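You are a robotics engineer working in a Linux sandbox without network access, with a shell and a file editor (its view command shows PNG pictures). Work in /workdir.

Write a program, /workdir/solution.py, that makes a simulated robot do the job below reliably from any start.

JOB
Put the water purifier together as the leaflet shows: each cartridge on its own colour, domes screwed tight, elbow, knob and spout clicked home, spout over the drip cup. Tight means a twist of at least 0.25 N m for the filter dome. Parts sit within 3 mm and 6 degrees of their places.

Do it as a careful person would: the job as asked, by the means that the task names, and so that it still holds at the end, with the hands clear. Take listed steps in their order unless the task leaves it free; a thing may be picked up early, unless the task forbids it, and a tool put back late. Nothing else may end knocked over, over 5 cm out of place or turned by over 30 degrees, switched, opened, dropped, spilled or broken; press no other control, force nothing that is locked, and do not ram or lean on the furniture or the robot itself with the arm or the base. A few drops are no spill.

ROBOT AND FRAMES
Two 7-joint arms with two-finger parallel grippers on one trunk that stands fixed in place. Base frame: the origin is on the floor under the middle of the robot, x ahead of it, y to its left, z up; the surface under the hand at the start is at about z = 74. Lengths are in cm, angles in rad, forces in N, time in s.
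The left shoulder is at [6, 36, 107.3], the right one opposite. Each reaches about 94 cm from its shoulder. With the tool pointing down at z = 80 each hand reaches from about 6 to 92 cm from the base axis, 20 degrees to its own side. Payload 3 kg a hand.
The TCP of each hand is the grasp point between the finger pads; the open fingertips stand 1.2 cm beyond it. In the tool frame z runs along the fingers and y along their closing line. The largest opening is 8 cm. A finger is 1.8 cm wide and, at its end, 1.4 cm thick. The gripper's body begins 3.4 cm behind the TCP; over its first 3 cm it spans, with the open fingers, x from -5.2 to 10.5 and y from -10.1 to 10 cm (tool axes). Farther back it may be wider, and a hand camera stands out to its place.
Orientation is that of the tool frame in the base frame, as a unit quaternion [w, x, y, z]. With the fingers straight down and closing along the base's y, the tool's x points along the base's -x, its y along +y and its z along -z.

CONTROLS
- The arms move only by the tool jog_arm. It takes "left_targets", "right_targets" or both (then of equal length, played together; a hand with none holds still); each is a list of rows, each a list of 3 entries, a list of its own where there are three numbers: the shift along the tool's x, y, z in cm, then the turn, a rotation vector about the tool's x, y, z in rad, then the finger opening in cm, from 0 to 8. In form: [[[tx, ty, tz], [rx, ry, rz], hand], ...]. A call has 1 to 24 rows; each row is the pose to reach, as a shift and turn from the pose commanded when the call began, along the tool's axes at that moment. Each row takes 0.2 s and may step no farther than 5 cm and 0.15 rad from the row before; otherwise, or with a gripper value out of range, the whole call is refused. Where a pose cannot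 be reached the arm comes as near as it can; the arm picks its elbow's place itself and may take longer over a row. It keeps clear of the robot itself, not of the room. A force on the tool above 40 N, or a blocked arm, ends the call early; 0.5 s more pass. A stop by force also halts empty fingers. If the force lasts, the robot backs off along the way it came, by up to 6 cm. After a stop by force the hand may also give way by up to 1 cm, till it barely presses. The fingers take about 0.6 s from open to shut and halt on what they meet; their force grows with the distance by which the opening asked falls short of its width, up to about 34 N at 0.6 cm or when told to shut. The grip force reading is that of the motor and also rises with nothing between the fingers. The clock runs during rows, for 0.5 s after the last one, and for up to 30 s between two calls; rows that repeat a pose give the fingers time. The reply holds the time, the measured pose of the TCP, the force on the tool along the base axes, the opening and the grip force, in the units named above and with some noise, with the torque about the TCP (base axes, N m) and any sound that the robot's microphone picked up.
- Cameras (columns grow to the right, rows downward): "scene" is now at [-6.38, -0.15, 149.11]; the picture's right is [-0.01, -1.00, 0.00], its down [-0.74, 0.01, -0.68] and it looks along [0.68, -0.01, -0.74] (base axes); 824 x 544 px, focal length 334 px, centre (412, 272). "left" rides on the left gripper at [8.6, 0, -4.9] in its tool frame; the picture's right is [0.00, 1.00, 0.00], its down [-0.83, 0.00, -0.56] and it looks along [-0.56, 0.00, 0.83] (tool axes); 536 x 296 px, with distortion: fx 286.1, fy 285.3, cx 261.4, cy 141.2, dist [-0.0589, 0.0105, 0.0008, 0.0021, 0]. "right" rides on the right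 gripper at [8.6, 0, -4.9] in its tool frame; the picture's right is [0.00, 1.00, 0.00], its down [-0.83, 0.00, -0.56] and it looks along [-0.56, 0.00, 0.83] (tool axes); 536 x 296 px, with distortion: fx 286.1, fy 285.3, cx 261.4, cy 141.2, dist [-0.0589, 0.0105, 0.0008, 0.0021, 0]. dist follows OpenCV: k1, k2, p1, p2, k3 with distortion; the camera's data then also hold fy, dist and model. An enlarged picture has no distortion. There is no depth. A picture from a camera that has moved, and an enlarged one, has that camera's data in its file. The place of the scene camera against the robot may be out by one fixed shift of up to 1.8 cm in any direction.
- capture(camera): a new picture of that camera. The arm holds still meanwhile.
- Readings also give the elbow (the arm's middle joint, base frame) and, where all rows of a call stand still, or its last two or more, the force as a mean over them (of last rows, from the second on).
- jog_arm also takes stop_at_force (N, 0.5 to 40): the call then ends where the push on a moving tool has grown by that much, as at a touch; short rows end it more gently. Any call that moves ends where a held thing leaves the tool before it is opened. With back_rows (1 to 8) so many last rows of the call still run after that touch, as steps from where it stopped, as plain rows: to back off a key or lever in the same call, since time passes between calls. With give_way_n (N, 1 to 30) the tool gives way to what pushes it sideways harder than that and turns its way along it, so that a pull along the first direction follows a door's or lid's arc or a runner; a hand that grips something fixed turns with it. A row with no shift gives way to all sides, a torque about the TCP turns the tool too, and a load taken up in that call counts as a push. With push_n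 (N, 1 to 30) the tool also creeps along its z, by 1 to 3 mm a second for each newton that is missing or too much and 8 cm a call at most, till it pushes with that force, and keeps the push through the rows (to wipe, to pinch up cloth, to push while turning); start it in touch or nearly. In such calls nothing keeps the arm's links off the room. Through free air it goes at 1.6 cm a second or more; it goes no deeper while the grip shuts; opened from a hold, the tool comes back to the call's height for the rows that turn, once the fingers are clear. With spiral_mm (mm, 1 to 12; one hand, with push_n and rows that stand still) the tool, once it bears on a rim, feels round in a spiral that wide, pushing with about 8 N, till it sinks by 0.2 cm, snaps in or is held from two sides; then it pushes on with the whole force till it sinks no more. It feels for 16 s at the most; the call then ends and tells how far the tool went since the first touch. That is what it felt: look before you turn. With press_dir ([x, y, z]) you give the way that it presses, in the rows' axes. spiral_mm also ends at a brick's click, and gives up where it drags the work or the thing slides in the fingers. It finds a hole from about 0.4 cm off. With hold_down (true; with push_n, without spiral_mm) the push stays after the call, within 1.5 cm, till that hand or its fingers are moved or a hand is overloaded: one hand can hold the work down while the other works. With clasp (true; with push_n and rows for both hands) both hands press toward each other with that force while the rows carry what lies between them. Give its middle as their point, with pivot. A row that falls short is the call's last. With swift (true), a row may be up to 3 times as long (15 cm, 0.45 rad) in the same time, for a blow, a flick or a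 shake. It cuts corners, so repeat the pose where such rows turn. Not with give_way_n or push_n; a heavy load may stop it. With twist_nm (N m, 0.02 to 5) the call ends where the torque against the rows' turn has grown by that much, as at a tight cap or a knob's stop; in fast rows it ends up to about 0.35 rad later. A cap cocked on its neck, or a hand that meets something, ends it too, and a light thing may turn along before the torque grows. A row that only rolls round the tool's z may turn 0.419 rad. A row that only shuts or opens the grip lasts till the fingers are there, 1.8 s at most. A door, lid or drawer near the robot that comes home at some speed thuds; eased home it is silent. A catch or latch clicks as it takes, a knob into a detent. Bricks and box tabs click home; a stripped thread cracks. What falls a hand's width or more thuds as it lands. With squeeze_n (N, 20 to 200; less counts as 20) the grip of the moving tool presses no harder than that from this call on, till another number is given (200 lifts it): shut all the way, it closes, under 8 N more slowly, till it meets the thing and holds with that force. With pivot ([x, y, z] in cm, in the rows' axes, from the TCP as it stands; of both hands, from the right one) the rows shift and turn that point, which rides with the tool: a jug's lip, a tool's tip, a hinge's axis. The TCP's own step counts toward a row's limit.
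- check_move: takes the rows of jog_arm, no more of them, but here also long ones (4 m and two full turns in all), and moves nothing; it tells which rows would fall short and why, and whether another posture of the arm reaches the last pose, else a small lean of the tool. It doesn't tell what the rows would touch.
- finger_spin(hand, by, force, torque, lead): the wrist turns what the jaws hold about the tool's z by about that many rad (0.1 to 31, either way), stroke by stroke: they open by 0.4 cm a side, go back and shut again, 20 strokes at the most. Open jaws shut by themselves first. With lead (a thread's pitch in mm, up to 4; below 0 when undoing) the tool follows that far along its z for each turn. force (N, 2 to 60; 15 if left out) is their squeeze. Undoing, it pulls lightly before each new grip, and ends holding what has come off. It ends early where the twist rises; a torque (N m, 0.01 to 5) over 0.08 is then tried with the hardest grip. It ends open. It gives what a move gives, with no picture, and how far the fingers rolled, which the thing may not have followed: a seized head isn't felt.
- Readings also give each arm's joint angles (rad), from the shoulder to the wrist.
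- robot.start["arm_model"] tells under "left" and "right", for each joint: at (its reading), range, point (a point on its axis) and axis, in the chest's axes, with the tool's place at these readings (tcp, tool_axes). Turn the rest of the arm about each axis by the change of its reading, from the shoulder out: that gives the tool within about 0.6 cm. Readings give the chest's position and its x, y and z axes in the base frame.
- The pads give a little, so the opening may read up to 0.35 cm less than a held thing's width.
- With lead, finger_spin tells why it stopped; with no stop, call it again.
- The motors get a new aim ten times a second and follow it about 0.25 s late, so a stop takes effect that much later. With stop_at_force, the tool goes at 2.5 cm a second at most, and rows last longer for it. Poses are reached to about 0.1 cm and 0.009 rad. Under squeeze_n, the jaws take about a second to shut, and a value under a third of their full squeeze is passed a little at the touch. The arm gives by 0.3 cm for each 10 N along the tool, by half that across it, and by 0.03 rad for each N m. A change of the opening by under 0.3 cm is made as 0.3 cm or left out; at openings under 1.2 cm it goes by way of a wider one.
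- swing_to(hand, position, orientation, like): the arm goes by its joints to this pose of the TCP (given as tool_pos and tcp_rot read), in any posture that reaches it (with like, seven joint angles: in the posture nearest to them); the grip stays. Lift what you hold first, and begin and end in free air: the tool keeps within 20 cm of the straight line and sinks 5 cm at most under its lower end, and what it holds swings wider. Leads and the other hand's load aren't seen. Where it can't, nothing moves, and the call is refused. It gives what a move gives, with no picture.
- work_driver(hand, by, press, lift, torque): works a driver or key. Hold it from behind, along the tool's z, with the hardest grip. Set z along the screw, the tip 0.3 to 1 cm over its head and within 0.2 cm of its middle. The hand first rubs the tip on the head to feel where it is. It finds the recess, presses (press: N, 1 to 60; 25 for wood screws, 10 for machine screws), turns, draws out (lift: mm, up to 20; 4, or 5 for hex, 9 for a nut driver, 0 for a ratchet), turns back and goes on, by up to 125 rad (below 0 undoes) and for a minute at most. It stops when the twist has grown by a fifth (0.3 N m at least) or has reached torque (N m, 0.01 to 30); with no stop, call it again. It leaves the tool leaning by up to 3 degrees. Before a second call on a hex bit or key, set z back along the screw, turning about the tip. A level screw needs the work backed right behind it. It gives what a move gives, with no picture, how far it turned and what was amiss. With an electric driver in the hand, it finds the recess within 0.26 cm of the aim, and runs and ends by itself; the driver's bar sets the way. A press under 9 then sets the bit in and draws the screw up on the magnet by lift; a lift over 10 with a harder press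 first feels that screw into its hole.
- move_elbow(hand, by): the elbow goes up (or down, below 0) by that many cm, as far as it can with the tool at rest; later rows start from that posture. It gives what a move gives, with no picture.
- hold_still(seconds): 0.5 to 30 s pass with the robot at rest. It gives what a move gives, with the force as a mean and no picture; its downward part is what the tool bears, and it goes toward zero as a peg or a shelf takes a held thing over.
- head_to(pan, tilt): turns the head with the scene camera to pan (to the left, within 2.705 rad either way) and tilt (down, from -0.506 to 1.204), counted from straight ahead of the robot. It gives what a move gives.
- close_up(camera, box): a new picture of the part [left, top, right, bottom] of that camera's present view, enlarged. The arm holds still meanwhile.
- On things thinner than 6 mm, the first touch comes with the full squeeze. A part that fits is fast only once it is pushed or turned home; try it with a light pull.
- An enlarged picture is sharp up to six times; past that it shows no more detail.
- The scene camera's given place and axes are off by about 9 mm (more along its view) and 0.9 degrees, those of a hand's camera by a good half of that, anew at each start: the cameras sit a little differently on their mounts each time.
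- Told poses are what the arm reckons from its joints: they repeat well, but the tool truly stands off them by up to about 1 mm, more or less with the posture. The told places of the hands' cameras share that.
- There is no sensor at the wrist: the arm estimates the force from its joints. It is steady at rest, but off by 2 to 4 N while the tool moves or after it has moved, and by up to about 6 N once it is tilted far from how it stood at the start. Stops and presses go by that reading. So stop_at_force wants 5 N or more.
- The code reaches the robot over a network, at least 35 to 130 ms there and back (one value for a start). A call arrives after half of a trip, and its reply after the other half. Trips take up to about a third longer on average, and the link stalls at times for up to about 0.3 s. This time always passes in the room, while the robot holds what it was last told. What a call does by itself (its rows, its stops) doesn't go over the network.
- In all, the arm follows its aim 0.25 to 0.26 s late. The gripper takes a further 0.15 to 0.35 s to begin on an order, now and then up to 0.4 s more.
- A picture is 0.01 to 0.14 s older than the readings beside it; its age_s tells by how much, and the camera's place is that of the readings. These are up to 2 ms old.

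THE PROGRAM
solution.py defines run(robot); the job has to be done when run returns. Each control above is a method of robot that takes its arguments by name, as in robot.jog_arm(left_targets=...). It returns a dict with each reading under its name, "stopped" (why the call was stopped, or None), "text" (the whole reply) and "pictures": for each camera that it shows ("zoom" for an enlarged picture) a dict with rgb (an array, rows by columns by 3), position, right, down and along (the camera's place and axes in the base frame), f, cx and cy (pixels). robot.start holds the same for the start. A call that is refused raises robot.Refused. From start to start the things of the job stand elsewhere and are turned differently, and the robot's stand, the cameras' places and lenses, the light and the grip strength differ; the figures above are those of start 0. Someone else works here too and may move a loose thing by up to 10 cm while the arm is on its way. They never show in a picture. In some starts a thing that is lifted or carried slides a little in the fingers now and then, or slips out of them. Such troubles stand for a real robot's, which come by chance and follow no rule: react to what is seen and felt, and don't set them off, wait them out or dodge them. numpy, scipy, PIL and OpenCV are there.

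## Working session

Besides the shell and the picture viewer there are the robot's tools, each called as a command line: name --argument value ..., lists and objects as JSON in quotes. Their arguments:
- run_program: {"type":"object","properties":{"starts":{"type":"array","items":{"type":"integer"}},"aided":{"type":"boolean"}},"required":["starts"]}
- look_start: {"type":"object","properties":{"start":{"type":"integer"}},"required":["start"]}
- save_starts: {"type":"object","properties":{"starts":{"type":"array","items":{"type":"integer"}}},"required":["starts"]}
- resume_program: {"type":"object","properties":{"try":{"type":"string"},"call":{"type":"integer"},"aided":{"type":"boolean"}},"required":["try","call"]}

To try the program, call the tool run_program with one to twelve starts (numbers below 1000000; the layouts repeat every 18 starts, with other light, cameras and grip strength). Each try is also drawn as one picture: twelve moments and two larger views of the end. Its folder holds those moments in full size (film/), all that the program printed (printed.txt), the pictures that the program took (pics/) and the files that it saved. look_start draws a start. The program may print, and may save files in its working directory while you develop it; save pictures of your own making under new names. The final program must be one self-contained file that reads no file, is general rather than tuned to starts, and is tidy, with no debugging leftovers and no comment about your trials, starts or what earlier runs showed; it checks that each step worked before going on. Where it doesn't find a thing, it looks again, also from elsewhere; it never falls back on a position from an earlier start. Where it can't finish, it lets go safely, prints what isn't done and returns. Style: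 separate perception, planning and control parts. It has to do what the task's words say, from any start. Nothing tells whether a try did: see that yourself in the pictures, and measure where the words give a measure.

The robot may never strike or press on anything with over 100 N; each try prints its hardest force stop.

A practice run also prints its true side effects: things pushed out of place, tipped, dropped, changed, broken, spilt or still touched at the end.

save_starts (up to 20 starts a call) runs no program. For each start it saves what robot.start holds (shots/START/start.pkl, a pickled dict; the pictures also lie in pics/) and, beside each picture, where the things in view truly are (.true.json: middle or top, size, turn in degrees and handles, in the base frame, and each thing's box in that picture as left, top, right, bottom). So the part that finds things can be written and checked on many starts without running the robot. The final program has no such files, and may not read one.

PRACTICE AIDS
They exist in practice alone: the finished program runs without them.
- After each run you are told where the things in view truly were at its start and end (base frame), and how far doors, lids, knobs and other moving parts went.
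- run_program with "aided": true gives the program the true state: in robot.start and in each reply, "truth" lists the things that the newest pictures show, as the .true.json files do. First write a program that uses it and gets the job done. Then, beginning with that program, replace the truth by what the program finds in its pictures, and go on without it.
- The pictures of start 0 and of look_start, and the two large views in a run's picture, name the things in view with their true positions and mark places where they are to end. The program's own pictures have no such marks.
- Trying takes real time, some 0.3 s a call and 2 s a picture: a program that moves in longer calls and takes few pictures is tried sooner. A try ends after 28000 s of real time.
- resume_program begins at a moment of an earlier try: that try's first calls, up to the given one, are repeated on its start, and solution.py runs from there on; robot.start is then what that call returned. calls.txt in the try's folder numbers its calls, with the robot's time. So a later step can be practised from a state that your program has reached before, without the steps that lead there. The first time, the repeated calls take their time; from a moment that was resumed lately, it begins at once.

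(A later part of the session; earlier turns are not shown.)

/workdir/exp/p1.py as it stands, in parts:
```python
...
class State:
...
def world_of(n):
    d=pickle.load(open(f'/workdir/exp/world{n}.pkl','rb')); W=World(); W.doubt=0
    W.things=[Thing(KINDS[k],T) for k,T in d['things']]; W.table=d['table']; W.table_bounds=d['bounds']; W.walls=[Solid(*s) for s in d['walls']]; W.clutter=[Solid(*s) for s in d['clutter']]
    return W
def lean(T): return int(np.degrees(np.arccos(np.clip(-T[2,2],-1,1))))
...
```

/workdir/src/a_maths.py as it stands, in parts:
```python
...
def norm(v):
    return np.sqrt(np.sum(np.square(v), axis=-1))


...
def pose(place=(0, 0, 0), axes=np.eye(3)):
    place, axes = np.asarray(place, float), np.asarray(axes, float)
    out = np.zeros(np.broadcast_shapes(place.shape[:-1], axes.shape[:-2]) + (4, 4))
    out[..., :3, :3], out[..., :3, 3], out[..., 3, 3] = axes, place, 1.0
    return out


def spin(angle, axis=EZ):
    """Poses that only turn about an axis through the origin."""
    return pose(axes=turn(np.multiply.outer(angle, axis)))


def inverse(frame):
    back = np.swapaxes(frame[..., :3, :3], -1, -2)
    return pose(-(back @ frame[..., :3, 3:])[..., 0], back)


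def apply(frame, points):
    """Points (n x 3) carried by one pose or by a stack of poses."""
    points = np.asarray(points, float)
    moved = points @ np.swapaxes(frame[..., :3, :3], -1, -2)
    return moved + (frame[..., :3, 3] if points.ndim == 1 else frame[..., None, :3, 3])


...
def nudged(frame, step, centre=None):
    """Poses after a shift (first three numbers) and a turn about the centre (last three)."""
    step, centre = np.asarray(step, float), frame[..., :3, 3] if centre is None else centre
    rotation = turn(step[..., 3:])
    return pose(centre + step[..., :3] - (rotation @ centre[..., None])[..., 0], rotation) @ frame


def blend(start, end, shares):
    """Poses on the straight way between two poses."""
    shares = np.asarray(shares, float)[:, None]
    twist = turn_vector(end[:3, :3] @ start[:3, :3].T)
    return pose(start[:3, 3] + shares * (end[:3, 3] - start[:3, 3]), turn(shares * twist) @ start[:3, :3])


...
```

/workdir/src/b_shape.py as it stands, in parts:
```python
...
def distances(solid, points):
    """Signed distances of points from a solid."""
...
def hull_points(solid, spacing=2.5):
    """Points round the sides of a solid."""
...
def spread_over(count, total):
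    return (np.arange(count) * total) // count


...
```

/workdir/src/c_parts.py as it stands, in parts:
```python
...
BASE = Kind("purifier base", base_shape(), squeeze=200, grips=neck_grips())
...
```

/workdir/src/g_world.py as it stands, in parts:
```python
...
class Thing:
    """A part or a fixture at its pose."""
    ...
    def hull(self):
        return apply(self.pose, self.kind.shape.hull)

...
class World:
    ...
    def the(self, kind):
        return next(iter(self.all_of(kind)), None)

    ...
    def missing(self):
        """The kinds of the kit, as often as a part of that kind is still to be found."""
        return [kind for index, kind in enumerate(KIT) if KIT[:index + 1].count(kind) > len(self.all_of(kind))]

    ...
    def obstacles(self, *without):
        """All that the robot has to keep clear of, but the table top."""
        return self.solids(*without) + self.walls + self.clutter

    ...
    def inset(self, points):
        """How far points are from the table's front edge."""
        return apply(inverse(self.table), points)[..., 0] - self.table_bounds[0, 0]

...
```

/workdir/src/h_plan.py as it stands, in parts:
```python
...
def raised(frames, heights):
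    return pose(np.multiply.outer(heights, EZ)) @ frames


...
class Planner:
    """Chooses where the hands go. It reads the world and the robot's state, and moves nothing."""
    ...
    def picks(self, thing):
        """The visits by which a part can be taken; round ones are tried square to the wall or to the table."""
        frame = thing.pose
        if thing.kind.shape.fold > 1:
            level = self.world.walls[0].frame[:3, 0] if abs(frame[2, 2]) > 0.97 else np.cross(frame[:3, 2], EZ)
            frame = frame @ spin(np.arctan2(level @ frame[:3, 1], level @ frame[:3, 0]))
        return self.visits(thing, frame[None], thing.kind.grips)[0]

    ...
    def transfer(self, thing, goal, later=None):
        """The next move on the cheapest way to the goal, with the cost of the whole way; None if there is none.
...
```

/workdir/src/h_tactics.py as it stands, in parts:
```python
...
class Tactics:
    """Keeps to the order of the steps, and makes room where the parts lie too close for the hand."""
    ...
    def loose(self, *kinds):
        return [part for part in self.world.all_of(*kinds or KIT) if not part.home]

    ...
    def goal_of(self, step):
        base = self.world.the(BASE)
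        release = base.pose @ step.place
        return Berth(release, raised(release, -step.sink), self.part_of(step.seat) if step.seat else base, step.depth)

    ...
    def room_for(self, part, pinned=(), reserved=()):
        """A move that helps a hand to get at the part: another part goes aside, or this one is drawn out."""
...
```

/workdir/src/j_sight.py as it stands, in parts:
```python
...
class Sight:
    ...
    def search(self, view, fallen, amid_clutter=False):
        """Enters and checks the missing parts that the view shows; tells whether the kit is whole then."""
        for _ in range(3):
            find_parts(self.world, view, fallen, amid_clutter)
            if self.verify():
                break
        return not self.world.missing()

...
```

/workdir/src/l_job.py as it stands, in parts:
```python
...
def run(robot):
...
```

```bash
cd /workdir && sed -n '140,274p' src/c_parts.py; grep "orange cartridge" runs/042_start141/log.txt | tail -22 | cut -c1-150
```

```text
    return [grip(height, sign * lean, width, room, lean <= most, back=1.5 * (lean > 15))
            for lean, height in heights.items() for sign in ((1, -1) if lean else (1,))]


def side_grips(height, leans, width, room, **rest):
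    return [grip(height, sign * lean, width, room, **rest) for lean in leans for sign in (1, -1)]


def shallow_grips(widths):
    """Grips with the very fingertips on a lying cylinder, for a hand that has to tip away from a wall."""
    return [each for height, width in widths.items()
            for each in side_grips(height, (70, 90, 110), width, 1.1, out=0.75, back=3.0, cost=2.5)]


def lying_grips(rest, point, across, width, height):
    """Grips from above, only for moving a part that lies so: across a point of it, with the TCP that high over it."""
    side = unit((rest[:3, :3] @ across) * (1, 1, 0))
    place = inverse(rest) @ pose(apply(rest, np.array(point, float)), np.column_stack([np.cross(side, EZ), side, EZ]))
    grips = [grip(height + 0.008 * abs(lean), lean, width, 1.3, cost=1.5, bearing=bearing)
             for bearing in (0, 180) for lean in (0, -22, 25, 45)]
    return [each._replace(frame=place @ each.frame) for each in grips]


def rim_grips(tilts, height, width):
    """Grips for turning a low round part that lies so tilted: with the pads' lowest corners, across it at that height."""
    grips = []
    for tilt, bearing, lean in itertools.product(tilts, (0, 180), (-26, 0, 30, 55)):
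        frame = pose(height * EZ) @ tilted(-tilt) @ tilted(bearing, EZ) @ tilted(lean) @ DOWN @ pose((0.45 * np.sign(lean), 0, -0.7))
        grips += [Grip(frame, width, width + 1.4, 0.0, 1.5, False)] * (tilt < 180 or not bearing)
    return grips


def tilted(degrees, axis=EY):
    return spin(np.radians(degrees), axis)


class Kind:
    """A kind of part: its shape, the ways it lies on a flat top, and its grips."""

    def __init__(self, name, shape, rests=(np.eye(4),), grips=(), squeeze=20, usual=1, flops=(), plug=False,
                 reversible=False, slack=0.0):
        self.name, self.shape, self.grips, self.squeeze = name, shape, list(grips), squeeze
        self.slack = slack                                                # how far the fingers may graze its support
        self.plug = plug                                                  # it can stand in a hole
        self.rests = [self.grounded(rest) for rest in rests]
        self.usual_rests = self.rests[:usual]                             # the others come about only by a fall
        self.flops = [(self.grounded(tilted(tilt)), self.rests[index])    # let go so tilted, it tips into that rest
                      for tilt, index in dict(flops).items()]
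        self.symmetries = spin(np.arange(24 if shape.fold > 1 else 1) * np.pi / 12)
        if reversible:
            self.symmetries = np.vstack([self.symmetries, pose(2 * shape.centre) @ tilted(180) @ self.symmetries])

    def grounded(self, rest):
        """The pose moved so that the part's middle is over the origin and its lowest point at height 0."""
        return pose((*-apply(rest, self.shape.centre)[:2], -apply(rest, self.shape.hull)[:, 2].min())) @ rest

    def headings(self, rest, step):
        """The turns about the vertical that make a rest pose look different."""
        fold = self.shape.fold if abs(rest[2, 2]) > 0.999 else 1
        return spin(np.arange(0, 2 * np.pi / fold - 1e-6, step))


def cartridge_kind(colour, side_colour):
    grips = top_grips({0: 7.3, 20: 7.3}, 3.7, 2.0) + side_grips(6.6, (45, 60, 90), 3.7, 2.0, cost=0.3)
    grips += shallow_grips({7.4: 3.7})
    return Kind(f"{colour} cartridge", cartridge_shape(colour, side_colour), [tilted(0), tilted(90)], grips,
                reversible=True)


def elbow_grips():
    grips = []
    for (bearing, side), shy in itertools.product(((90, -0.875), (-90, 0.875)), (0, 0.3)):
        place = dict(width=3.85, room=1.4, bearing=bearing, side=side)
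        grips += [grip(2.6, 0, final=True, **place)] * (not shy)
        grips += [grip(2.3, lean, out=0.7 + shy, final=lean in (-38, -45), cost=0.5 + 3 * shy, **place)
                  for lean in (65, 45, -38, -45, -55)]
        grips += [grip(2.2, lean, out=0.6 + shy, cost=3 * shy, **place) for lean in (90, -90, 115, -70)]
    for lying in ELBOW_RESTS:
        grips += lying_grips(lying, (2.15, 0, 2.2), EZ, 1.6, 0.35) + lying_grips(lying, (0, 0, 0.35), EX, 2.1, 0.35)
        grips += lying_grips(lying, (0, 0, 1.05), EZ, 4.5, 0.35)
    return grips


def spout_grips():
    grips = []
    for bearing in (0, 180):
        grips.append(Grip(pose((0.3, 0, 9.3)) @ tilted(bearing, EZ) @ DOWN, 0.9, 3.0, 0.0, 0.0, True))
        grips += [grip(4.6, lean, 0.9, 2.2, out=0.3, bearing=bearing + 90, back=4.0)
                  for lean in (-45, -55, -65, 70, 100, -100, 125)]
    for lying in SPOUT_RESTS:
        grips += lying_grips(lying, (3.4, 0, 10.5), EZ, 0.9, 0.9) + lying_grips(lying, (0, 0, 7.2), EX, 0.9, 0.5)
        grips += lying_grips(lying, (0, 0, 1.45), EX, 2.3, 0.1)
    return grips


def neck_grips():
    grips = [grip(0.1, lean, 4.5, 2.0, bearing=bearing) for bearing in range(0, 360, 30) for lean in (0, -20, 20)]
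    return [each._replace(frame=neck @ each.frame) for neck in NECKS for each in grips]


ELBOW_RESTS = [tilted(90 * side, EX) @ tilted(-5 * side, EZ) for side in (1, -1)]
SPOUT_RESTS = [tilted(99, EX), tilted(-99, EX)]
BASE = Kind("purifier base", base_shape(), squeeze=200, grips=neck_grips())
BOARD = Kind("board", board_shape())
BLOCK = Kind("block", holed(Shape().box((-4, -5.5, 0), (4, 5.5, 2.17), "wood"), BLOCK_HOLES))
LEAFLET = Kind("leaflet", Shape().box((-21, 0, -0.3), (21, 30, 0), "white").finish(), [tilted(60, EX)])
RING = Kind("sealing ring", ring_shape(), squeeze=200, slack=0.6,
            grips=[grip(1.5 if lean else 1.27, lean, 0.45, 0.85, not lean, 3.0 * bool(lean), -0.2, side)
                   for side in (RING_RADIUS, -RING_RADIUS) for lean in (0, -22, 22)])
CARTRIDGES = {colour: cartridge_kind(colour, side)
              for colour, side in (("white", "felt"), ("black", "black"), ("orange", "orange"))}
STOPPER = Kind("stopper", stopper_shape(), [tilted(0), tilted(43), tilted(127), tilted(180)],
               top_grips({0: 1.75, 20: 1.98, 40: 2.0}, 1.3, 1.5, most=40)
               + side_grips(0.2, (82, 97, 112, 135), 3.0, 1.6, out=0.35, cost=0.5) + rim_grips((127, 180), 0.2, 3.0),
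               squeeze=200, usual=3, flops={62: 1, 72: 1, 140: 2})
DOME = Kind("filter dome", dome_shape(), [tilted(0), tilted(90.3), tilted(180)],
            top_grips({0: 11.1, 20: 11.1}, 5.4, 2.0, most=0) + side_grips(10.9, (35, 45, 60), 5.4, 2.0)
            + side_grips(6.0, (65, 90, 115, 130), 5.0, 2.2, cost=0.5) + side_grips(1.2, (135,), 5.6, 2.0, cost=0.5)
            + side_grips(10.9, (75, 90, 115), 5.4, 1.6, cost=1.5) + side_grips(1.0, (65, 90, 115), 5.6, 1.6, cost=1.5)
            + side_grips(3.5, (90,), 5.0, 1.6, cost=1.0) + side_grips(8.3, (90,), 5.0, 1.6, cost=1.0)
            + shallow_grips({0.9: 5.6, 3.0: 5.0, 8.7: 5.0, 11.2: 5.4}),
            squeeze=200, usual=2)
KNOB = Kind("knob", knob_shape(), [tilted(0), tilted(90), tilted(180)],
            top_grips({0: 1.45, 12: 1.6, 25: 1.7, 45: 1.7}, 2.9, 1.6) + rim_grips((90, 180), 0.75, 2.9)
            + lying_grips(tilted(90), (0, 0, 0.98), EZ, 1.95, 0.5), squeeze=200, flops={20: 0, 35: 0, 110: 1})
ELBOW = Kind("hose elbow", elbow_shape(), ELBOW_RESTS, elbow_grips(), squeeze=200, usual=2, plug=True)
CUP = Kind("drip cup", cup_shape(), [tilted(0), tilted(90), tilted(180)],
           top_grips({0: 1.95, 12: 2.1, 25: 2.2, 45: 1.7}, 5.4, 1.6) + rim_grips((90, 180), 0.65, 5.4),
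           flops={25: 0, 45: 0, 95: 1})
GRID = Kind("drip grid", grid_shape(), [tilted(0), tilted(151)],
            top_grips({0: 2.45, 12: 2.62, 25: 2.7, 45: 2.55}, 1.2, 1.8) + rim_grips((151,), 0.75, 5.4),
            squeeze=200, flops={62: 0, 74: 0})
SPOUT = Kind("spout", spout_shape(), SPOUT_RESTS, spout_grips(), squeeze=200, usual=2, plug=True)
BARE_METAL = (GRID, SPOUT)                # they have no colour of their own to be told by
KIT = [*CARTRIDGES.values(), *[DOME] * 3, *[RING] * 3, ELBOW, *[STOPPER] * 3, KNOB, CUP, GRID, SPOUT]
1145 SETBACK no orange cartridge can be taken to its place
1161 glance #156 orange cartridge 0.39 sh1.00 sn0.92 e7577759 [57.95, -25.39, 78.55] tilt 89 moved [0.02, -0.02, -0.03, -0.05, -0.01, -0.18]
1175 inspect #158 orange cartridge 0.73 sh1.00 sn0.91 e9899989 [57.9, -25.38, 78.59] tilt 89 
1176 SETBACK no orange cartridge can be taken to its place
1192 glance #160 orange cartridge 0.38 sh1.00 sn0.93 e6577659 [57.94, -25.39, 78.56] tilt 89 moved [0.04, -0.01, -0.03, 0.1, 0.02, 0.07]
1207 inspect #162 orange cartridge 0.51 sh1.00 sn0.63 e6778679 [57.96, -25.56, 78.51] tilt 94 
1209 PLAN orange cartridge | orange cartridge 31.0 left grip 15 lean 45 roll_out ([53.9, -22.2, 78.8], None) clock 597.9
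1229 glance #164 orange cartridge 0.51 sh0.71 sn0.88 e9999969 [57.92, -25.37, 78.51] tilt 92 moved [-0.03, 0.19, 0.01, -2.56, -0.41, -2.42]
1273 inspect #166 orange cartridge 0.72 sh1.00 sn0.85 e9898889 [55.82, -25.85, 78.59] tilt 90 
1276 PLAN orange cartridge | orange cartridge 26.9 right grip 15 lean 30 roll_out ([51.8, -22.3, 78.6], None) clock 637.9
1280 glance #168 orange cartridge 0.34 sh0.33 sn0.96 e9900989 [55.84, -25.87, 78.6] tilt 89 moved [0.02, -0.02, 0.01, -0.36, -0.08, -0.16]
1318 inspect #170 orange cartridge 0.09 sh1.00 sn0.30 e2122147 [55.67, -25.54, 81.33] tilt 7 
1319 watch 171 orange cartridge 0.04
1319 SETBACK the orange cartridge is not where it was
1338 glance #172 orange cartridge 0.01 sh1.00 sn0.21 e0000026 [54.13, -26.22, 78.62] tilt 89 moved [0.03, -0.01, 0.03, -0.35, -0.07, 0.51]
1352 inspect #174 orange cartridge 0.10 sh1.00 sn0.28 e2112147 [55.71, -25.52, 81.31] tilt 8 
1353 find #174 orange cartridge 0.36 sh0.84 sn0.94 e7685649 [57.75, -25.1, 78.65] tilt 89 
1353 find #174 orange cartridge 0.35 sh0.84 sn0.95 e8675649 [57.78, -25.11, 78.62] tilt 89 
1353 find #174 orange cartridge 0.35 sh0.84 sn0.94 e8665649 [57.75, -25.11, 78.65] tilt 89 
1364 inspect #176 orange cartridge 0.70 sh1.00 sn0.81 e8998889 [57.81, -25.15, 78.61] tilt 90 
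1372 inspect #178 orange cartridge 0.71 sh1.00 sn0.84 e8998889 [57.79, -25.17, 78.63] tilt 90 
1374 SETBACK no orange cartridge can be taken to its place
```

```bash
cd /workdir && cat > exp/drops.py <<'EOF'
import re,glob,numpy as np
N=0;C={}
for f in sorted(glob.glob('/workdir/runs/03[4-7]*/log.txt')+glob.glob('/workdir/runs/0[4-9]*/log.txt')):
    L=open(f).read().split('\n'); run=f.split('/')[3]; N+=1; cur=None
    for i,l in enumerate(L):
        if m:=re.search(r'PLAN .* \| (.*?) [\d.]+ (left|right) grip (\d+) lean (\d+) (.*) clock',l): cur=m; calls=[]; C[m[1].split()[-1]]=C.get(m[1].split()[-1],0)+1
        if 'squeeze_n' in l: calls=[]
        if m:=re.search(r'(jog_a|swing) \w (\d*) .*?(\[.*?\]) F',l): calls=(calls if cur else [])+[(m[2],eval(m[3]))]
        if 'SETBACK' in l and ('left the tool' in l or 'slipped' in l):
            p=np.array(calls[-1][1]); to=None
            for x in L[i:i+400]:
                if (m:=re.search(r'(find|inspect) #\d+ %s (0\.[5-9]\d) .*?(\[.*?\]) tilt (\d+)'%cur[1],x)) and (m[1]=='find' or to is None): to=np.array(eval(m[3])); t=m[4]; break
                if 'PLAN' in x: break
            print(run[:3],run[9:],cur[1].split()[-1],'g'+cur[3],'goal' if 'goal' in cur[5] else 'stage','calls',len(calls),p.round(0),'->',to is not None and (to.round(0).tolist(),'d=%.0f'%np.linalg.norm((to-p)[:2]),t))
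print(N,C)
EOF
python3 exp/drops.py; sed -n 246,258p src/h_plan.py; grep -n "def ceiling" -A8 src/g_world.py; grep -n "def slab" -A6 src/g_world.py; cat exp/mc.py
```

```text
        costs += (0.7 if thing.rolls else 0.3) * norm(shifts)
        return [(costs[way].min(), shifts[way, costs[way].argmin()]) for way in np.argsort(costs.min(1))[:4]
                if np.isfinite(costs[way].min())]

    def strokes(self, thing):
        """The moves that take a part over the table toward where it can be picked.

        What rolls is rolled under the shut fingertips; anything else is pinched between them and dragged.
        """
        middle = min((solid.frame[:3, 3] for solid in thing.solids),
                     key=lambda point: norm(point - apply(thing.pose, thing.kind.shape.balance)))
        leans = spin(np.radians([0, 15, -15, 22, -22, 30, -30, -35, 45, 55, 62]), EY)
        turns = (pose(axes=self.world.walls[0].frame[:3, :3]) @ spin(np.arange(24) * np.pi / 12)[:, None] @ leans @ DOWN)
98:    def ceiling(self, *without):
99-        """The height of the tallest part."""
100-        tops = [thing.hull[:, 2].max() for thing in self.parts if thing not in without]
101-        return max(tops + [TABLE_Z + DOME_HEIGHT])
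102-
103-    def holes(self):
104-        return [(thing, thing.pose @ hole) for kind, holes in ((BOARD, BOARD_HOLES), (BLOCK, BLOCK_HOLES))
105-                for thing in self.all_of(kind) for hole in holes]
106-
94:    def slab(self, *without):
95-        """The table with the room that parts may take up on it."""
96-        return self.table_top(self.ceiling(*without) - TABLE_Z)
97-
98-    def ceiling(self, *without):
99-        """The height of the tallest part."""
100-        tops = [thing.hull[:, 2].max() for thing in self.parts if thing not in without]
"Monte-Carlo of the tactics: mc.py layouts seeds ; seed 0 = no troubles"
from p1 import *
def free(W,t,T,g=0.2):
    h=apply(T,t.kind.shape.hull); return gaps(h,0.,W.obstacles(t)).min()>g and W.inset(h).min()>0.5 and not (abs((l:=apply(inverse(W.the(LEAFLET).pose),h))[:,0]).min()<22 and l[:,2].min()<0) and all(gaps(o.hull,0.,carried(T,t.kind.shape.solids)).min()>g for o in W.parts if o is not t)
def mc(n,seed,given=None):
    W=world_of(n); W.paint={0:'white',1:'black',2:'orange'}; S=State(); P=Planner(W,S); TT=Tactics(W,P); out=[]; t0=time.time(); N=0; worst=0
    rng=np.random.default_rng(seed*100+n)
    if n==1: W.things+=[Thing(GRID,pose((20.2,-61.3,74))),Thing(STOPPER,pose((21,-44,74))@STOPPER.rests[0])]
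    for i,k in enumerate(W.missing()): W.things.append(Thing(k,W.the(BASE).pose@pose((-12-8*i,-25.5,0))@k.rests[0]))
    W.clutter=[b for b in W.clutter if min(distances(b,t.centre) for t in W.parts)>1]
    if seed:
        for t in W.parts: t.pose=nudged(t.pose,np.r_[rng.normal(size=2)*.12,0,0,0,rng.normal()*.015],t.centre)
        W.walls[0]=W.walls[0]._replace(frame=W.walls[0].frame@pose((0,rng.normal()*.2,0)))
    ev={rng.integers(0,17):'move',rng.integers(0,17):'move',rng.integers(0,17):'drop'} if seed else {}
    if given: W,P,TT=given; S=P.state; ev={}; first=TT.open_steps()[0]
    for si,step in enumerate(TT.steps):
        if given and step is not first: continue
        s=step.kind.name[-5:]+':'; plain=True
        if si in ev:
            t=TT.loose(step.kind)[0] if rng.random()<.7 or ev[si]=='drop' else TT.loose()[rng.integers(len(TT.loose()))]
            for _ in range(200):
                if ev[si]=='move': a=rng.random()*6.3; T=pose(rng.uniform(4,10)*np.array([np.cos(a),np.sin(a),0]))@t.pose; T=raised(T,74-apply(T,t.kind.shape.hull)[:,2].min())
                else: c=t.centre+rng.random()*(W.the(BASE).centre-t.centre)+rng.normal(size=3)*7; T=pose((*c[:2],74))@spin(rng.random()*6.3)@t.kind.rests[rng.integers(len(t.kind.rests))]
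                if free(W,t,T) and not (ev[si]=='move' and t.kind.plug and abs(t.pose[2,2])>.9): t.pose=T; s+='(%s %s)'%(ev[si],t.kind.name[-5:]); break
        for k in range(20):
            goal=TT.goal_of(step); t1=time.time(); m=TT.next_move(step,goal); worst=max(worst,time.time()-t1)
            if m is None or k==19:
                t=TT.loose(step.kind)[0]; plain=False
                if not given: pickle.dump(dict(things=[(x.kind.name,x.pose) for x in W.things],homes=[x.home and [y is x.home for y in TT.steps].index(True) for x in W.things],table=W.table,bounds=W.table_bounds,walls=[tuple(x) for x in W.walls],clutter=[tuple(x) for x in W.clutter]),open(f'/workdir/runs/mc/{n}_{seed}_{si}.pkl','wb'))
                s+='%s#%d(picks %d ends %d at %s tilt %d)'%('LOOP' if m else 'FAIL',si,len(P.picks(t)),len(P.visits(t,goal.release[None],[g for g in t.kind.grips if g.final])[0]),t.centre.round(),180-lean(t.pose)); break
            t,pick,b=m.thing,m.visit,m.berth; N+=1; S.q[pick.hand]=pick.posture; S.busy_hand=pick.hand
            if t.kind is not step.kind: s+='[%s]'%t.kind.name[-5:]; plain=False
            if m.skill=='roll_out': s+='~%d'%lean(pick.tool); t.pose=blend(t.pose,b.rest,[rng.uniform(.35,.7)])[0]; plain=False; P.failed.append(pick.tool); continue
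            if m.skill=='drag': s+='DRAG%d/%.0f'%(lean(pick.tool),norm(b.rest[:3,3]-t.pose[:3,3])); t.pose=b.rest; plain=False; continue
            if t.kind is BASE: s+='HAUL%.1f'%norm(b.rest[:3,3]-t.pose[:3,3]); W.move(t,b.rest); continue
            s+='%s%d%s'%(pick.hand[0],lean(pick.tool),'' if b is goal else 'H' if b.seat else 'T')
            if b is goal: break
            t.pose=b.rest
        t.pose=goal.rest; t.home=step
        if not plain or k>2 or given: out.append(s)
    print(n,seed,'%.0fs max%.0f %dm'%(time.time()-t0,worst,N),' '.join(out),flush=True)
if __name__=='__main__':
    os.makedirs('/workdir/runs/mc',exist_ok=True)
    if sys.argv[1]=='again':
        for f in sorted(glob.glob('/workdir/runs/mc/*.pkl'))[int(sys.argv[2])::2]: print(f[17:],end=' '); mc(0,0,end('mc',f.split('/')[-1]))
        sys.exit()
    for seed in eval(sys.argv[2]):
        for n in eval(sys.argv[1]): mc(n,seed)Traceback (most recent call last):
  File "/workdir/exp/drops.py", line 8, in <module>
    if m:=re.search(r'(jog_a|swing) \w (\d*) .*?(\[.*?\]) F',l): calls=(calls if cur else [])+[(m[2],eval(m[3]))]
                                                                                                     ~~~~^^^^^^
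  File "<string>", line 1
    [-0.9072721330677522, -0.0034300345901798236, 0.4205300362892064]} [68.97, -41.93, 76.8]
                                                                     ^
SyntaxError: unmatched '}'
```

```bash
cd /workdir && sed -i 's/ \.\*?(\\\[\.\*?\\\]) F/ .*?(\\[[^\\[]*\\]) F/' exp/drops.py && python3 exp/drops.py
```

```text
034 63 ring g1 goal calls 5 [ 71. -13.  86.] -> ([71.0, -10.0, 77.0], 'd=3', '1')
034 70 dome g12 stage calls 3 [ 76. -40.  90.] -> ([81.0, -40.0, 77.0], 'd=5', '91')
034 70 dome g8 stage calls 4 [52. 14. 99.] -> ([44.0, 29.0, 77.0], 'd=17', '91')
035 81 ring g0 goal calls 3 [47. -6. 87.] -> ([49.0, -6.0, 76.0], 'd=2', '1')
035 81 cartridge g2 goal calls 3 [56. 31. 98.] -> ([56.0, 31.0, 78.0], 'd=0', '1')
035 81 cartridge g2 goal calls 5 [56. 31. 98.] -> ([56.0, 31.0, 78.0], 'd=0', '1')
035 81 knob g4 goal calls 4 [ 67. -18.  95.] -> ([62.0, -16.0, 78.0], 'd=6', '87')
036 93 ring g0 goal calls 4 [61. -8. 91.] -> ([56.0, -8.0, 77.0], 'd=5', '0')
036 93 dome g0 goal calls 3 [ 54. -35.  94.] -> ([55.0, -35.0, 80.0], 'd=1', '0')
036 93 dome g32 stage calls 4 [39. 17. 96.] -> ([28.0, 20.0, 77.0], 'd=11', '90')
036 93 spout g46 stage calls 3 [62. 22. 90.] -> ([63.0, 20.0, 77.0], 'd=3', '111')
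036 93 spout g2 stage calls 3 [62. 33. 94.] -> ([60.0, 39.0, 75.0], 'd=6', '99')
036 97 cartridge g0 goal calls 3 [52. 17. 89.] -> ([52.0, 17.0, 78.0], 'd=0', '1')
036 97 cartridge g4 stage calls 4 [52.  4. 98.] -> ([50.0, -1.0, 76.0], 'd=5', '90')
037 86 cartridge g0 goal calls 3 [49. 12. 91.] -> ([49.0, 12.0, 78.0], 'd=0', '1')
037 86 elbow g19 goal calls 3 [ 37. -36.  88.] -> ([37.0, -36.0, 77.0], 'd=0', '1')
037 89 dome g6 stage calls 3 [54.  2. 86.] -> ([59.0, 1.0, 77.0], 'd=5', '91')
037 89 knob g0 goal calls 4 [ 56. -31.  95.] -> ([56.0, -32.0, 75.0], 'd=1', '90')
037 89 knob g9 stage calls 6 [ 73. -49.  83.] -> ([79.0, -57.0, 75.0], 'd=10', '88')
037 99 stopper g4 goal calls 3 [ 79. -30.  85.] -> ([81.0, -35.0, 75.0], 'd=5', '127')
040 113 dome g8 stage calls 6 [43. 14. 89.] -> ([35.0, 9.0, 77.0], 'd=10', '91')
041 109 ring g3 stage calls 6 [49.  5. 81.] -> ([50.0, 8.0, 74.0], 'd=3', '0')
041 109 cartridge g0 goal calls 3 [38.  2. 93.] -> ([42.0, 8.0, 76.0], 'd=8', '90')
041 109 spout g2 stage calls 3 [69. -2. 85.] -> ([71.0, -2.0, 75.0], 'd=2', '99')
041 109 spout g0 goal calls 3 [ 57.  -2. 104.] -> ([46.0, 1.0, 75.0], 'd=11', '99')
041 138 cartridge g0 goal calls 3 [46. 19. 94.] -> ([46.0, 19.0, 78.0], 'd=0', '2')
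041 138 elbow g18 stage calls 5 [64. 38. 80.] -> ([66.0, 37.0, 75.0], 'd=1', '89')
042 140 dome g6 stage calls 5 [45.  4. 94.] -> ([44.0, -53.0, 77.0], 'd=56', '91')
042 141 cartridge g0 goal calls 4 [ 58. -24.  98.] -> ([58.0, -26.0, 78.0], 'd=1', '101')
042 143 ring g3 goal calls 5 [ 73. -34.  83.] -> ([73.0, -31.0, 78.0], 'd=2', '16')
042 143 spout g2 stage calls 3 [52.  7. 87.] -> ([61.0, 10.0, 75.0], 'd=10', '99')
39 {'ring': 127, 'cartridge': 132, 'stopper': 131, 'dome': 270, 'grid': 43, 'knob': 70, 'elbow': 102, 'cup': 40, 'base': 3, 'spout': 76}
```

```bash
cd /workdir && sed -n '20,36p;112,139p' src/c_parts.py; grep -n "FINGER_BALLS =" -B1 -A16 src/f_arm.py; grep -n "def distances" -A10 src/*.py | cut -d- -f3-; grep -n "def rolls" -A4 src/g_world.py;  grep -n "def inset" -A5 src/g_world.py; cat exp/mcall.sh
```

```text
    shape = Shape(blur=0.15).box((-14.85, -9.35, 0), (14.85, 9.35, DECK), "deck", sharp=False)
    solids = [cuboid((-15, -9.5, 0), (15, 9.5, DECK - 0.2))]
    for neck in NECKS:
        for radius in PAINT_RADII:
            shape.circle(radius, -1.78, neck)
        shape.lathe([(2.27, -1.8), (2.27, -0.2), (2.1, 0), (0, 0)], None, neck, soft=(0, 1))
        shape.lathe([(0.55, 0), (0.55, 1.2), (0.3, 1.6), (0, 1.6)], None, neck, soft=(0, 1))
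        solids += [cylinder(2.27, -1.8, 0, neck), cylinder(0.55, 0, 1.6, neck)]
    for socket in (ELBOW_SOCKET, SPOUT_SOCKET):
        shape.lathe([(1.2, -1.4), (1.2, 0), (0.85, 0), (0.62, -0.3), (0.62, -1.4)], None, socket, soft=(3, 4))
        solids.append(cylinder(1.2, -1.4, 0, socket))
    shape.lathe([(1.3, -0.4), (1.3, 0), (0.4, 0), (0.4, 0.9), (0.25, 1.1), (0, 1.1)], None, KNOB_STEM, soft=(2, 3))
    shape.lathe([(3.2, 0), (3.2, 0.5), (3.0, 0.5), (2.8, 0)], None, CUP_RIM, soft=(0, 3))
    return shape.finish(*solids, cylinder(1.3, -0.4, 0, KNOB_STEM), cylinder(0.4, 0, 1.1, KNOB_STEM),
                        cylinder(3.2, 0, 0.5, CUP_RIM))


    shape = Shape(blur=0.3).lathe([(0, -1.2), (0.4, -1.2), (0.55, -0.9), (0.55, 0), (2.1, 0), (2.1, 0.32), (1.15, 0.32),
                           (1.15, 2.23), (0.9, 2.43), (0, 2.43)], "metal", soft=(2, 3, 6, 7))
    rise = [(1.95 * (1 - np.cos(a)), 0, 8.55 + 1.95 * np.sin(a)) for a in np.radians([0, 30, 60, 90])]
    fall = [(6.26 + 1.24 * np.sin(a), 0, 9.26 + 1.24 * np.cos(a)) for a in np.radians([0, 45, 90])]
    line = np.array([(0, 0, 2.43), *rise, *fall, (7.5, 0, 8.15)])
    solids = [cylinder(0.5, -1.2, 0), cylinder(2.1, 0, 0.32), cylinder(1.15, 0.32, 2.43)]
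    for index, (start, end) in enumerate(zip(line, line[1:])):
        frame, length = frame_along(end - start, start), norm(end - start)
        shape.lathe([(0.45, 0), (0.45, length)], "metal", frame, soft=(0,) if index == len(line) - 2 else (0, 1))
        solids.append(cylinder(0.45, 0, length, frame))
    return shape.finish(*solids)


# A grip: the tool's pose on the part, the width held, the opening to come and go with, how far the hand
# backs off along its fingers before it rises, how much it is disliked, and whether it may put the part home.
Grip = namedtuple("Grip", "frame width opening back cost final")
SHUT = Grip(np.eye(4), 0.0, 0.0, 0.0, 0.0, False)
DOWN = pose(axes=np.diag([-1.0, 1.0, -1.0]))


def grip(height, lean, width, room, final=False, cost=0.0, out=0.0, side=0.0, bearing=0, back=0.0):
    """A grip across the part's axis. The hand leans from that axis by so many degrees, below 0 with its camera under."""
    frame = spin(np.radians(bearing)) @ pose((out * np.sign(lean), side, height)) @ spin(np.radians(lean), EY) @ DOWN
    return Grip(frame, width, min(width + room, 8.0), back, cost, final)


def top_grips(heights, width, room, most=25):
    """Grips from above; heights gives the TCP's height for each lean."""
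15-# Balls of one finger, with y counted from its pad.
16:FINGER_BALLS = np.array([(x, y, 0.9, 0.33) for x in (-0.6, 0, 0.6) for y in (0.33, 1.05)]
17-                        + [(x, 0.72, 0.0, 0.72) for x in (-0.25, 0.25)]
18-                        + [(0, 1.0, -1.1, 1.0), (0, 1.45, -2.3, 1.25)])
19-
20-
21-def gripper_balls(opening):
22-    """The balls of both fingers and of the hand in the tool's frame, for one opening or for each of several."""
23-    finger = FINGER_BALLS + np.multiply.outer(opening, [(0, 0.5, 0, 0)])
24-    body = np.broadcast_to(HAND_BALLS, np.shape(opening) + HAND_BALLS.shape)
25-    return np.concatenate([finger, finger * (1, -1, 1, 1), body], -2)
26-
27-
28-def finger_solids(tool, opening):
29-    """The fingers as the hand's own camera sees them."""
30-    solids = []
31-    for side in (tool, tool @ spin(np.pi)):
32-        pad = side @ pose((0, opening / 2, 0))
src/b_shape.py:29:def distances(solid, points):
    """Signed distances of points from a solid."""
    if not solid.half[2]:
        return norm(points - solid.frame[:3, 3]) - solid.radius
    beyond = np.abs((points - solid.frame[:3, 3]) @ solid.frame[:3, :3]) - solid.half
    x, y, z = beyond[..., 0], beyond[..., 1], beyond[..., 2]
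    side = np.hypot(np.maximum(x, 0), np.maximum(y, 0)) + np.minimum(np.maximum(x, y), 0) - solid.radius
    return np.hypot(np.maximum(side, 0), np.maximum(z, 0)) + np.minimum(np.maximum(side, z), 0)


def hull_points(solid, spacing=2.5):
32:    def rolls(self):
33-        """Whether it is a long round thing on its side."""
34-        return self.kind.shape.fold > 1 and self.kind.shape.size > 4 and abs(self.pose[2, 2]) < 0.3
35-
36-
111:    def inset(self, points):
112-        """How far points are from the table's front edge."""
113-        return apply(inverse(self.table), points)[..., 0] - self.table_bounds[0, 0]
114-
115-    def overlap(self, kind, frames, *without):
116-        """How deep the inside of a part at these poses reaches into the known things."""
export OMP_NUM_THREADS=1 OPENBLAS_NUM_THREADS=1; cd /workdir/exp
python3 mc.py "range(0,18,2)" "$1" > /tmp/a.txt 2>&1 &
python3 mc.py "range(1,18,2)" "$1" > /tmp/b.txt 2>&1; wait; cat /tmp/a.txt /tmp/b.txt
```

```bash
cd /workdir && cat > exp/land.py <<'EOF'
"awkward landings: land.py make | test part [kind regex]"
from p1 import *
import re
def stage(n,si):
    W=world_of(n); W.paint={0:'white',1:'black',2:'orange'}; S=State(); P=Planner(W,S); TT=Tactics(W,P)
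    for i,k in enumerate(W.missing()): W.things.append(Thing(k,W.the(BASE).pose@pose((-12-8*i,-25.5,0))@k.rests[0]))
    W.clutter=[b for b in W.clutter if min(distances(b,t.centre) for t in W.parts)>1]
    for step in TT.steps[:si]:
        t=TT.loose(step.kind)[0]; t.pose=TT.goal_of(step).rest; t.home=step
    return W,P,TT,TT.loose(TT.steps[si].kind)[0]
def settle(W,t,T,rng):
    sh=t.kind.shape; hull=np.vstack([hull_points(s,.8) for s in sh.solids]); hull=hull[spread_over(150,len(hull))]; c=apply(T,sh.balance)
    ob=[s for s in W.obstacles(t) if distances(s,np.array([*c[:2],77]))<sh.size+6]
    def gap(F): h=apply(F,hull); return np.minimum(h[...,2].min(-1)-74,np.min([distances(s,h).min(-1) for s in ob],0) if ob else 9)
    F=raised(T,np.arange(22,-1,-.1)); g=gap(F); T=F[np.argmax(g<0)-1]
    for s in np.geomspace(.5,.04,110):
        F=nudged(T,rng.normal(size=(40,6))*s*np.r_[.6,.6,.7,[1/sh.size]*2,.3/sh.size]*rng.random((40,1)),apply(T,sh.balance)); z=np.where(gap(F)>-.02,apply(F,sh.balance)[:,2],1e9)
        if z.min()<apply(T,sh.balance)[2]: T=F[z.argmin()]
    return T
if __name__=='__main__':
  part=int(sys.argv[2])
  if sys.argv[1]=='make':
    out=[]
    for n in range(part,18,2):
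        rng=np.random.default_rng(n)
        for si in (1,2,4,5,5,6,8,9,10,11,11,12,13,14,15,16):
            W,P,TT,t=stage(n,si); g=TT.goal_of(TT.steps[si]).rest[:3,3]
            for _ in range(9):
                c=g+rng.random()**2*(t.centre-g)+rng.normal(size=3)*5
                T=settle(W,t,pose((*c[:2],74))@spin(rng.random()*6.3)@t.kind.rests[1 if t.kind.shape.size>4 else rng.integers(len(t.kind.rests))],rng)
                if apply(T,t.kind.shape.hull)[:,2].min()<77.5 and W.inset(apply(T,t.kind.shape.centre))>1: out.append((n,si,T)); break
    pickle.dump(out,open(f'land{part}.pkl','wb'))
  else:
    for i,(n,si,T) in enumerate(pickle.load(open(f'land{part}.pkl','rb'))):
        W,P,TT,t=stage(n,si); t.pose=T; s=''; t0=time.time()
        if not re.search(sys.argv[3] if len(sys.argv)>3 else '',f'{part}:{i} '+t.kind.name): continue
        for k in range(8):
            if P.picks(t): m=P.transfer(t,TT.goal_of(TT.steps[si])); s+='ok' if m else 'NOWAY'; break
            m=TT.room_for(t)
            if not m: s+='FAIL'; break
            s+=m.skill[0]+('' if m.thing is t else '*')+' '
            m.thing.pose=blend(t.pose,m.berth.rest,[.55])[0] if m.skill=='roll_out' and m.thing is t else m.berth.rest
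        print(f'{part}:{i}',n,si,t.kind.name.split()[-1],apply(inverse(W.the(BASE).pose),apply(T,t.kind.shape.centre)).round(1).tolist(),180-lean(T),s,'%.0fs'%(time.time()-t0),flush=True)
EOF
cat > exp/land.sh <<'EOF'
export OMP_NUM_THREADS=1 OPENBLAS_NUM_THREADS=1; cd /workdir/exp
python3 land.py $1 0 "$2" > /tmp/la.txt 2>&1 &
python3 land.py $1 1 "$2" > /tmp/lb.txt 2>&1; wait; cat /tmp/la.txt /tmp/lb.txt > /tmp/land.txt
EOF
chmod +x exp/land.sh; time exp/land.sh make; head /tmp/land.txt
```

```text
real	0m50.901s
user	1m37.209s
sys	0m0.395s
```

```bash
cd /workdir && time exp/land.sh test; wc -l /tmp/land.txt; awk '{k=$4; n[k]++; if($0~/FAIL|NOWAY/||$0!~/ok/)f[k]++; else if($0~/ [rdc]\*? /)r[k]++} END{for(k in n) print k,n[k],"fail",f[k]+0,"rescued",r[k]+0}' /tmp/land.txt; grep -v "ok" /tmp/land.txt | sort -k4,4 | head -70
```

```text
288 /tmp/land.txt
grid 18 fail 1 rescued 0
cartridge 54 fail 8 rescued 2
ring 36 fail 5 rescued 1
stopper 36 fail 9 rescued 12
spout 18 fail 6 rescued 4
cup 18 fail 1 rescued 0
knob 18 fail 2 rescued 0
elbow 18 fail 3 rescued 7
dome 72 fail 8 rescued 4
0:20 2 5 cartridge [-5.2, 6.1, 4.6] 91 FAIL 0s
0:67 8 5 cartridge [4.1, 4.9, 4.6] 91 FAIL 0s
0:68 8 5 cartridge [5.3, 11.3, 3.5] 117 FAIL 0s
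0:84 10 5 cartridge [-10.5, 0.1, 4.6] 91 FAIL 0s
1:100 13 5 cartridge [10.8, 12.7, 1.8] 91 FAIL 0s
1:114 15 4 cartridge [-8.6, 12.8, 1.8] 90 FAIL 0s
1:130 17 4 cartridge [-12.6, 16.6, 1.8] 91 FAIL 0s
1:34 5 4 cartridge [-9.3, 10.8, 3.8] 58 FAIL 0s
0:77 8 14 cup [14.0, 9.5, 2.3] 38 FAIL 2s
0:121 14 11 dome [12.1, 12.5, 2.7] 91 FAIL 0s
0:135 16 9 dome [1.6, -0.1, 5.5] 91 FAIL 1s
0:136 16 10 dome [4.4, 12.9, 2.7] 90 FAIL 0s
0:73 8 11 dome [17.3, -1.9, 4.4] 110 NOWAY 0s
0:74 8 11 dome [26.7, 3.2, 2.8] 90 NOWAY 0s
0:8 0 10 dome [3.9, -1.2, 5.5] 91 FAIL 1s
1:104 13 10 dome [0.6, 13.9, 2.7] 90 FAIL 1s
1:39 5 9 dome [-2.0, 10.3, 4.7] 91 FAIL 1s
0:108 12 13 elbow [-4.5, -2.8, 3.7] 90 FAIL 1s
0:92 10 13 elbow [-6.2, -2.4, 4.4] 90 FAIL 0s
1:124 15 13 elbow [-6.5, 0.1, 3.7] 90 FAIL 1s
0:110 12 15 grid [6.8, 0.5, 4.4] 138 FAIL 4s
0:27 2 12 knob [4.4, 2.3, 4.2] 90 FAIL 7s
0:43 4 12 knob [7.8, 0.1, 3.8] 1 FAIL 9s
0:1 0 2 ring [7.2, 12.6, 1.1] 18 FAIL 2s
0:32 4 1 ring [-20.1, -17.1, 1.0] 165 FAIL 0s
1:129 17 2 ring [-0.8, 5.1, 4.0] 21 FAIL 0s
1:65 9 2 ring [-0.5, 4.4, 3.4] 8 FAIL 0s
1:80 11 1 ring [-6.6, 9.9, 2.0] 42 FAIL 1s
0:31 2 16 spout [-10.0, 4.1, 4.1] 100 FAIL 4s
1:127 15 16 spout [-2.9, -3.6, 4.1] 100 FAIL 4s
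1:31 3 16 spout [10.9, 2.3, 4.1] 100 FAIL 0s
1:47 5 16 spout [-9.4, -3.9, 4.1] 100 FAIL 2s
1:63 7 16 spout [0.5, 3.0, 4.1] 100 FAIL 0s
1:79 9 16 spout [-6.9, 6.9, 9.4] 59 FAIL 0s
0:134 16 8 stopper [5.6, 6.4, 4.0] 126 FAIL 4s
0:37 4 6 stopper [-5.7, 4.1, 4.0] 45 FAIL 4s
0:5 0 6 stopper [-5.0, 4.9, 4.0] 125 FAIL 3s
0:69 8 6 stopper [5.0, -11.9, 1.2] 125 FAIL 0s
0:70 8 8 stopper [6.2, 4.3, 4.0] 125 FAIL 2s
0:85 10 6 stopper [-11.2, 8.5, 4.1] 1 FAIL 6s
0:86 10 8 stopper [0.4, 8.2, 4.0] 126 FAIL 4s
1:117 15 6 stopper [-5.0, 5.8, 4.0] 126 FAIL 4s
1:37 5 6 stopper [-6.2, 2.1, 4.0] 129 FAIL 8s
real	7m49.823s
user	14m32.224s
sys	0m0.603s
```

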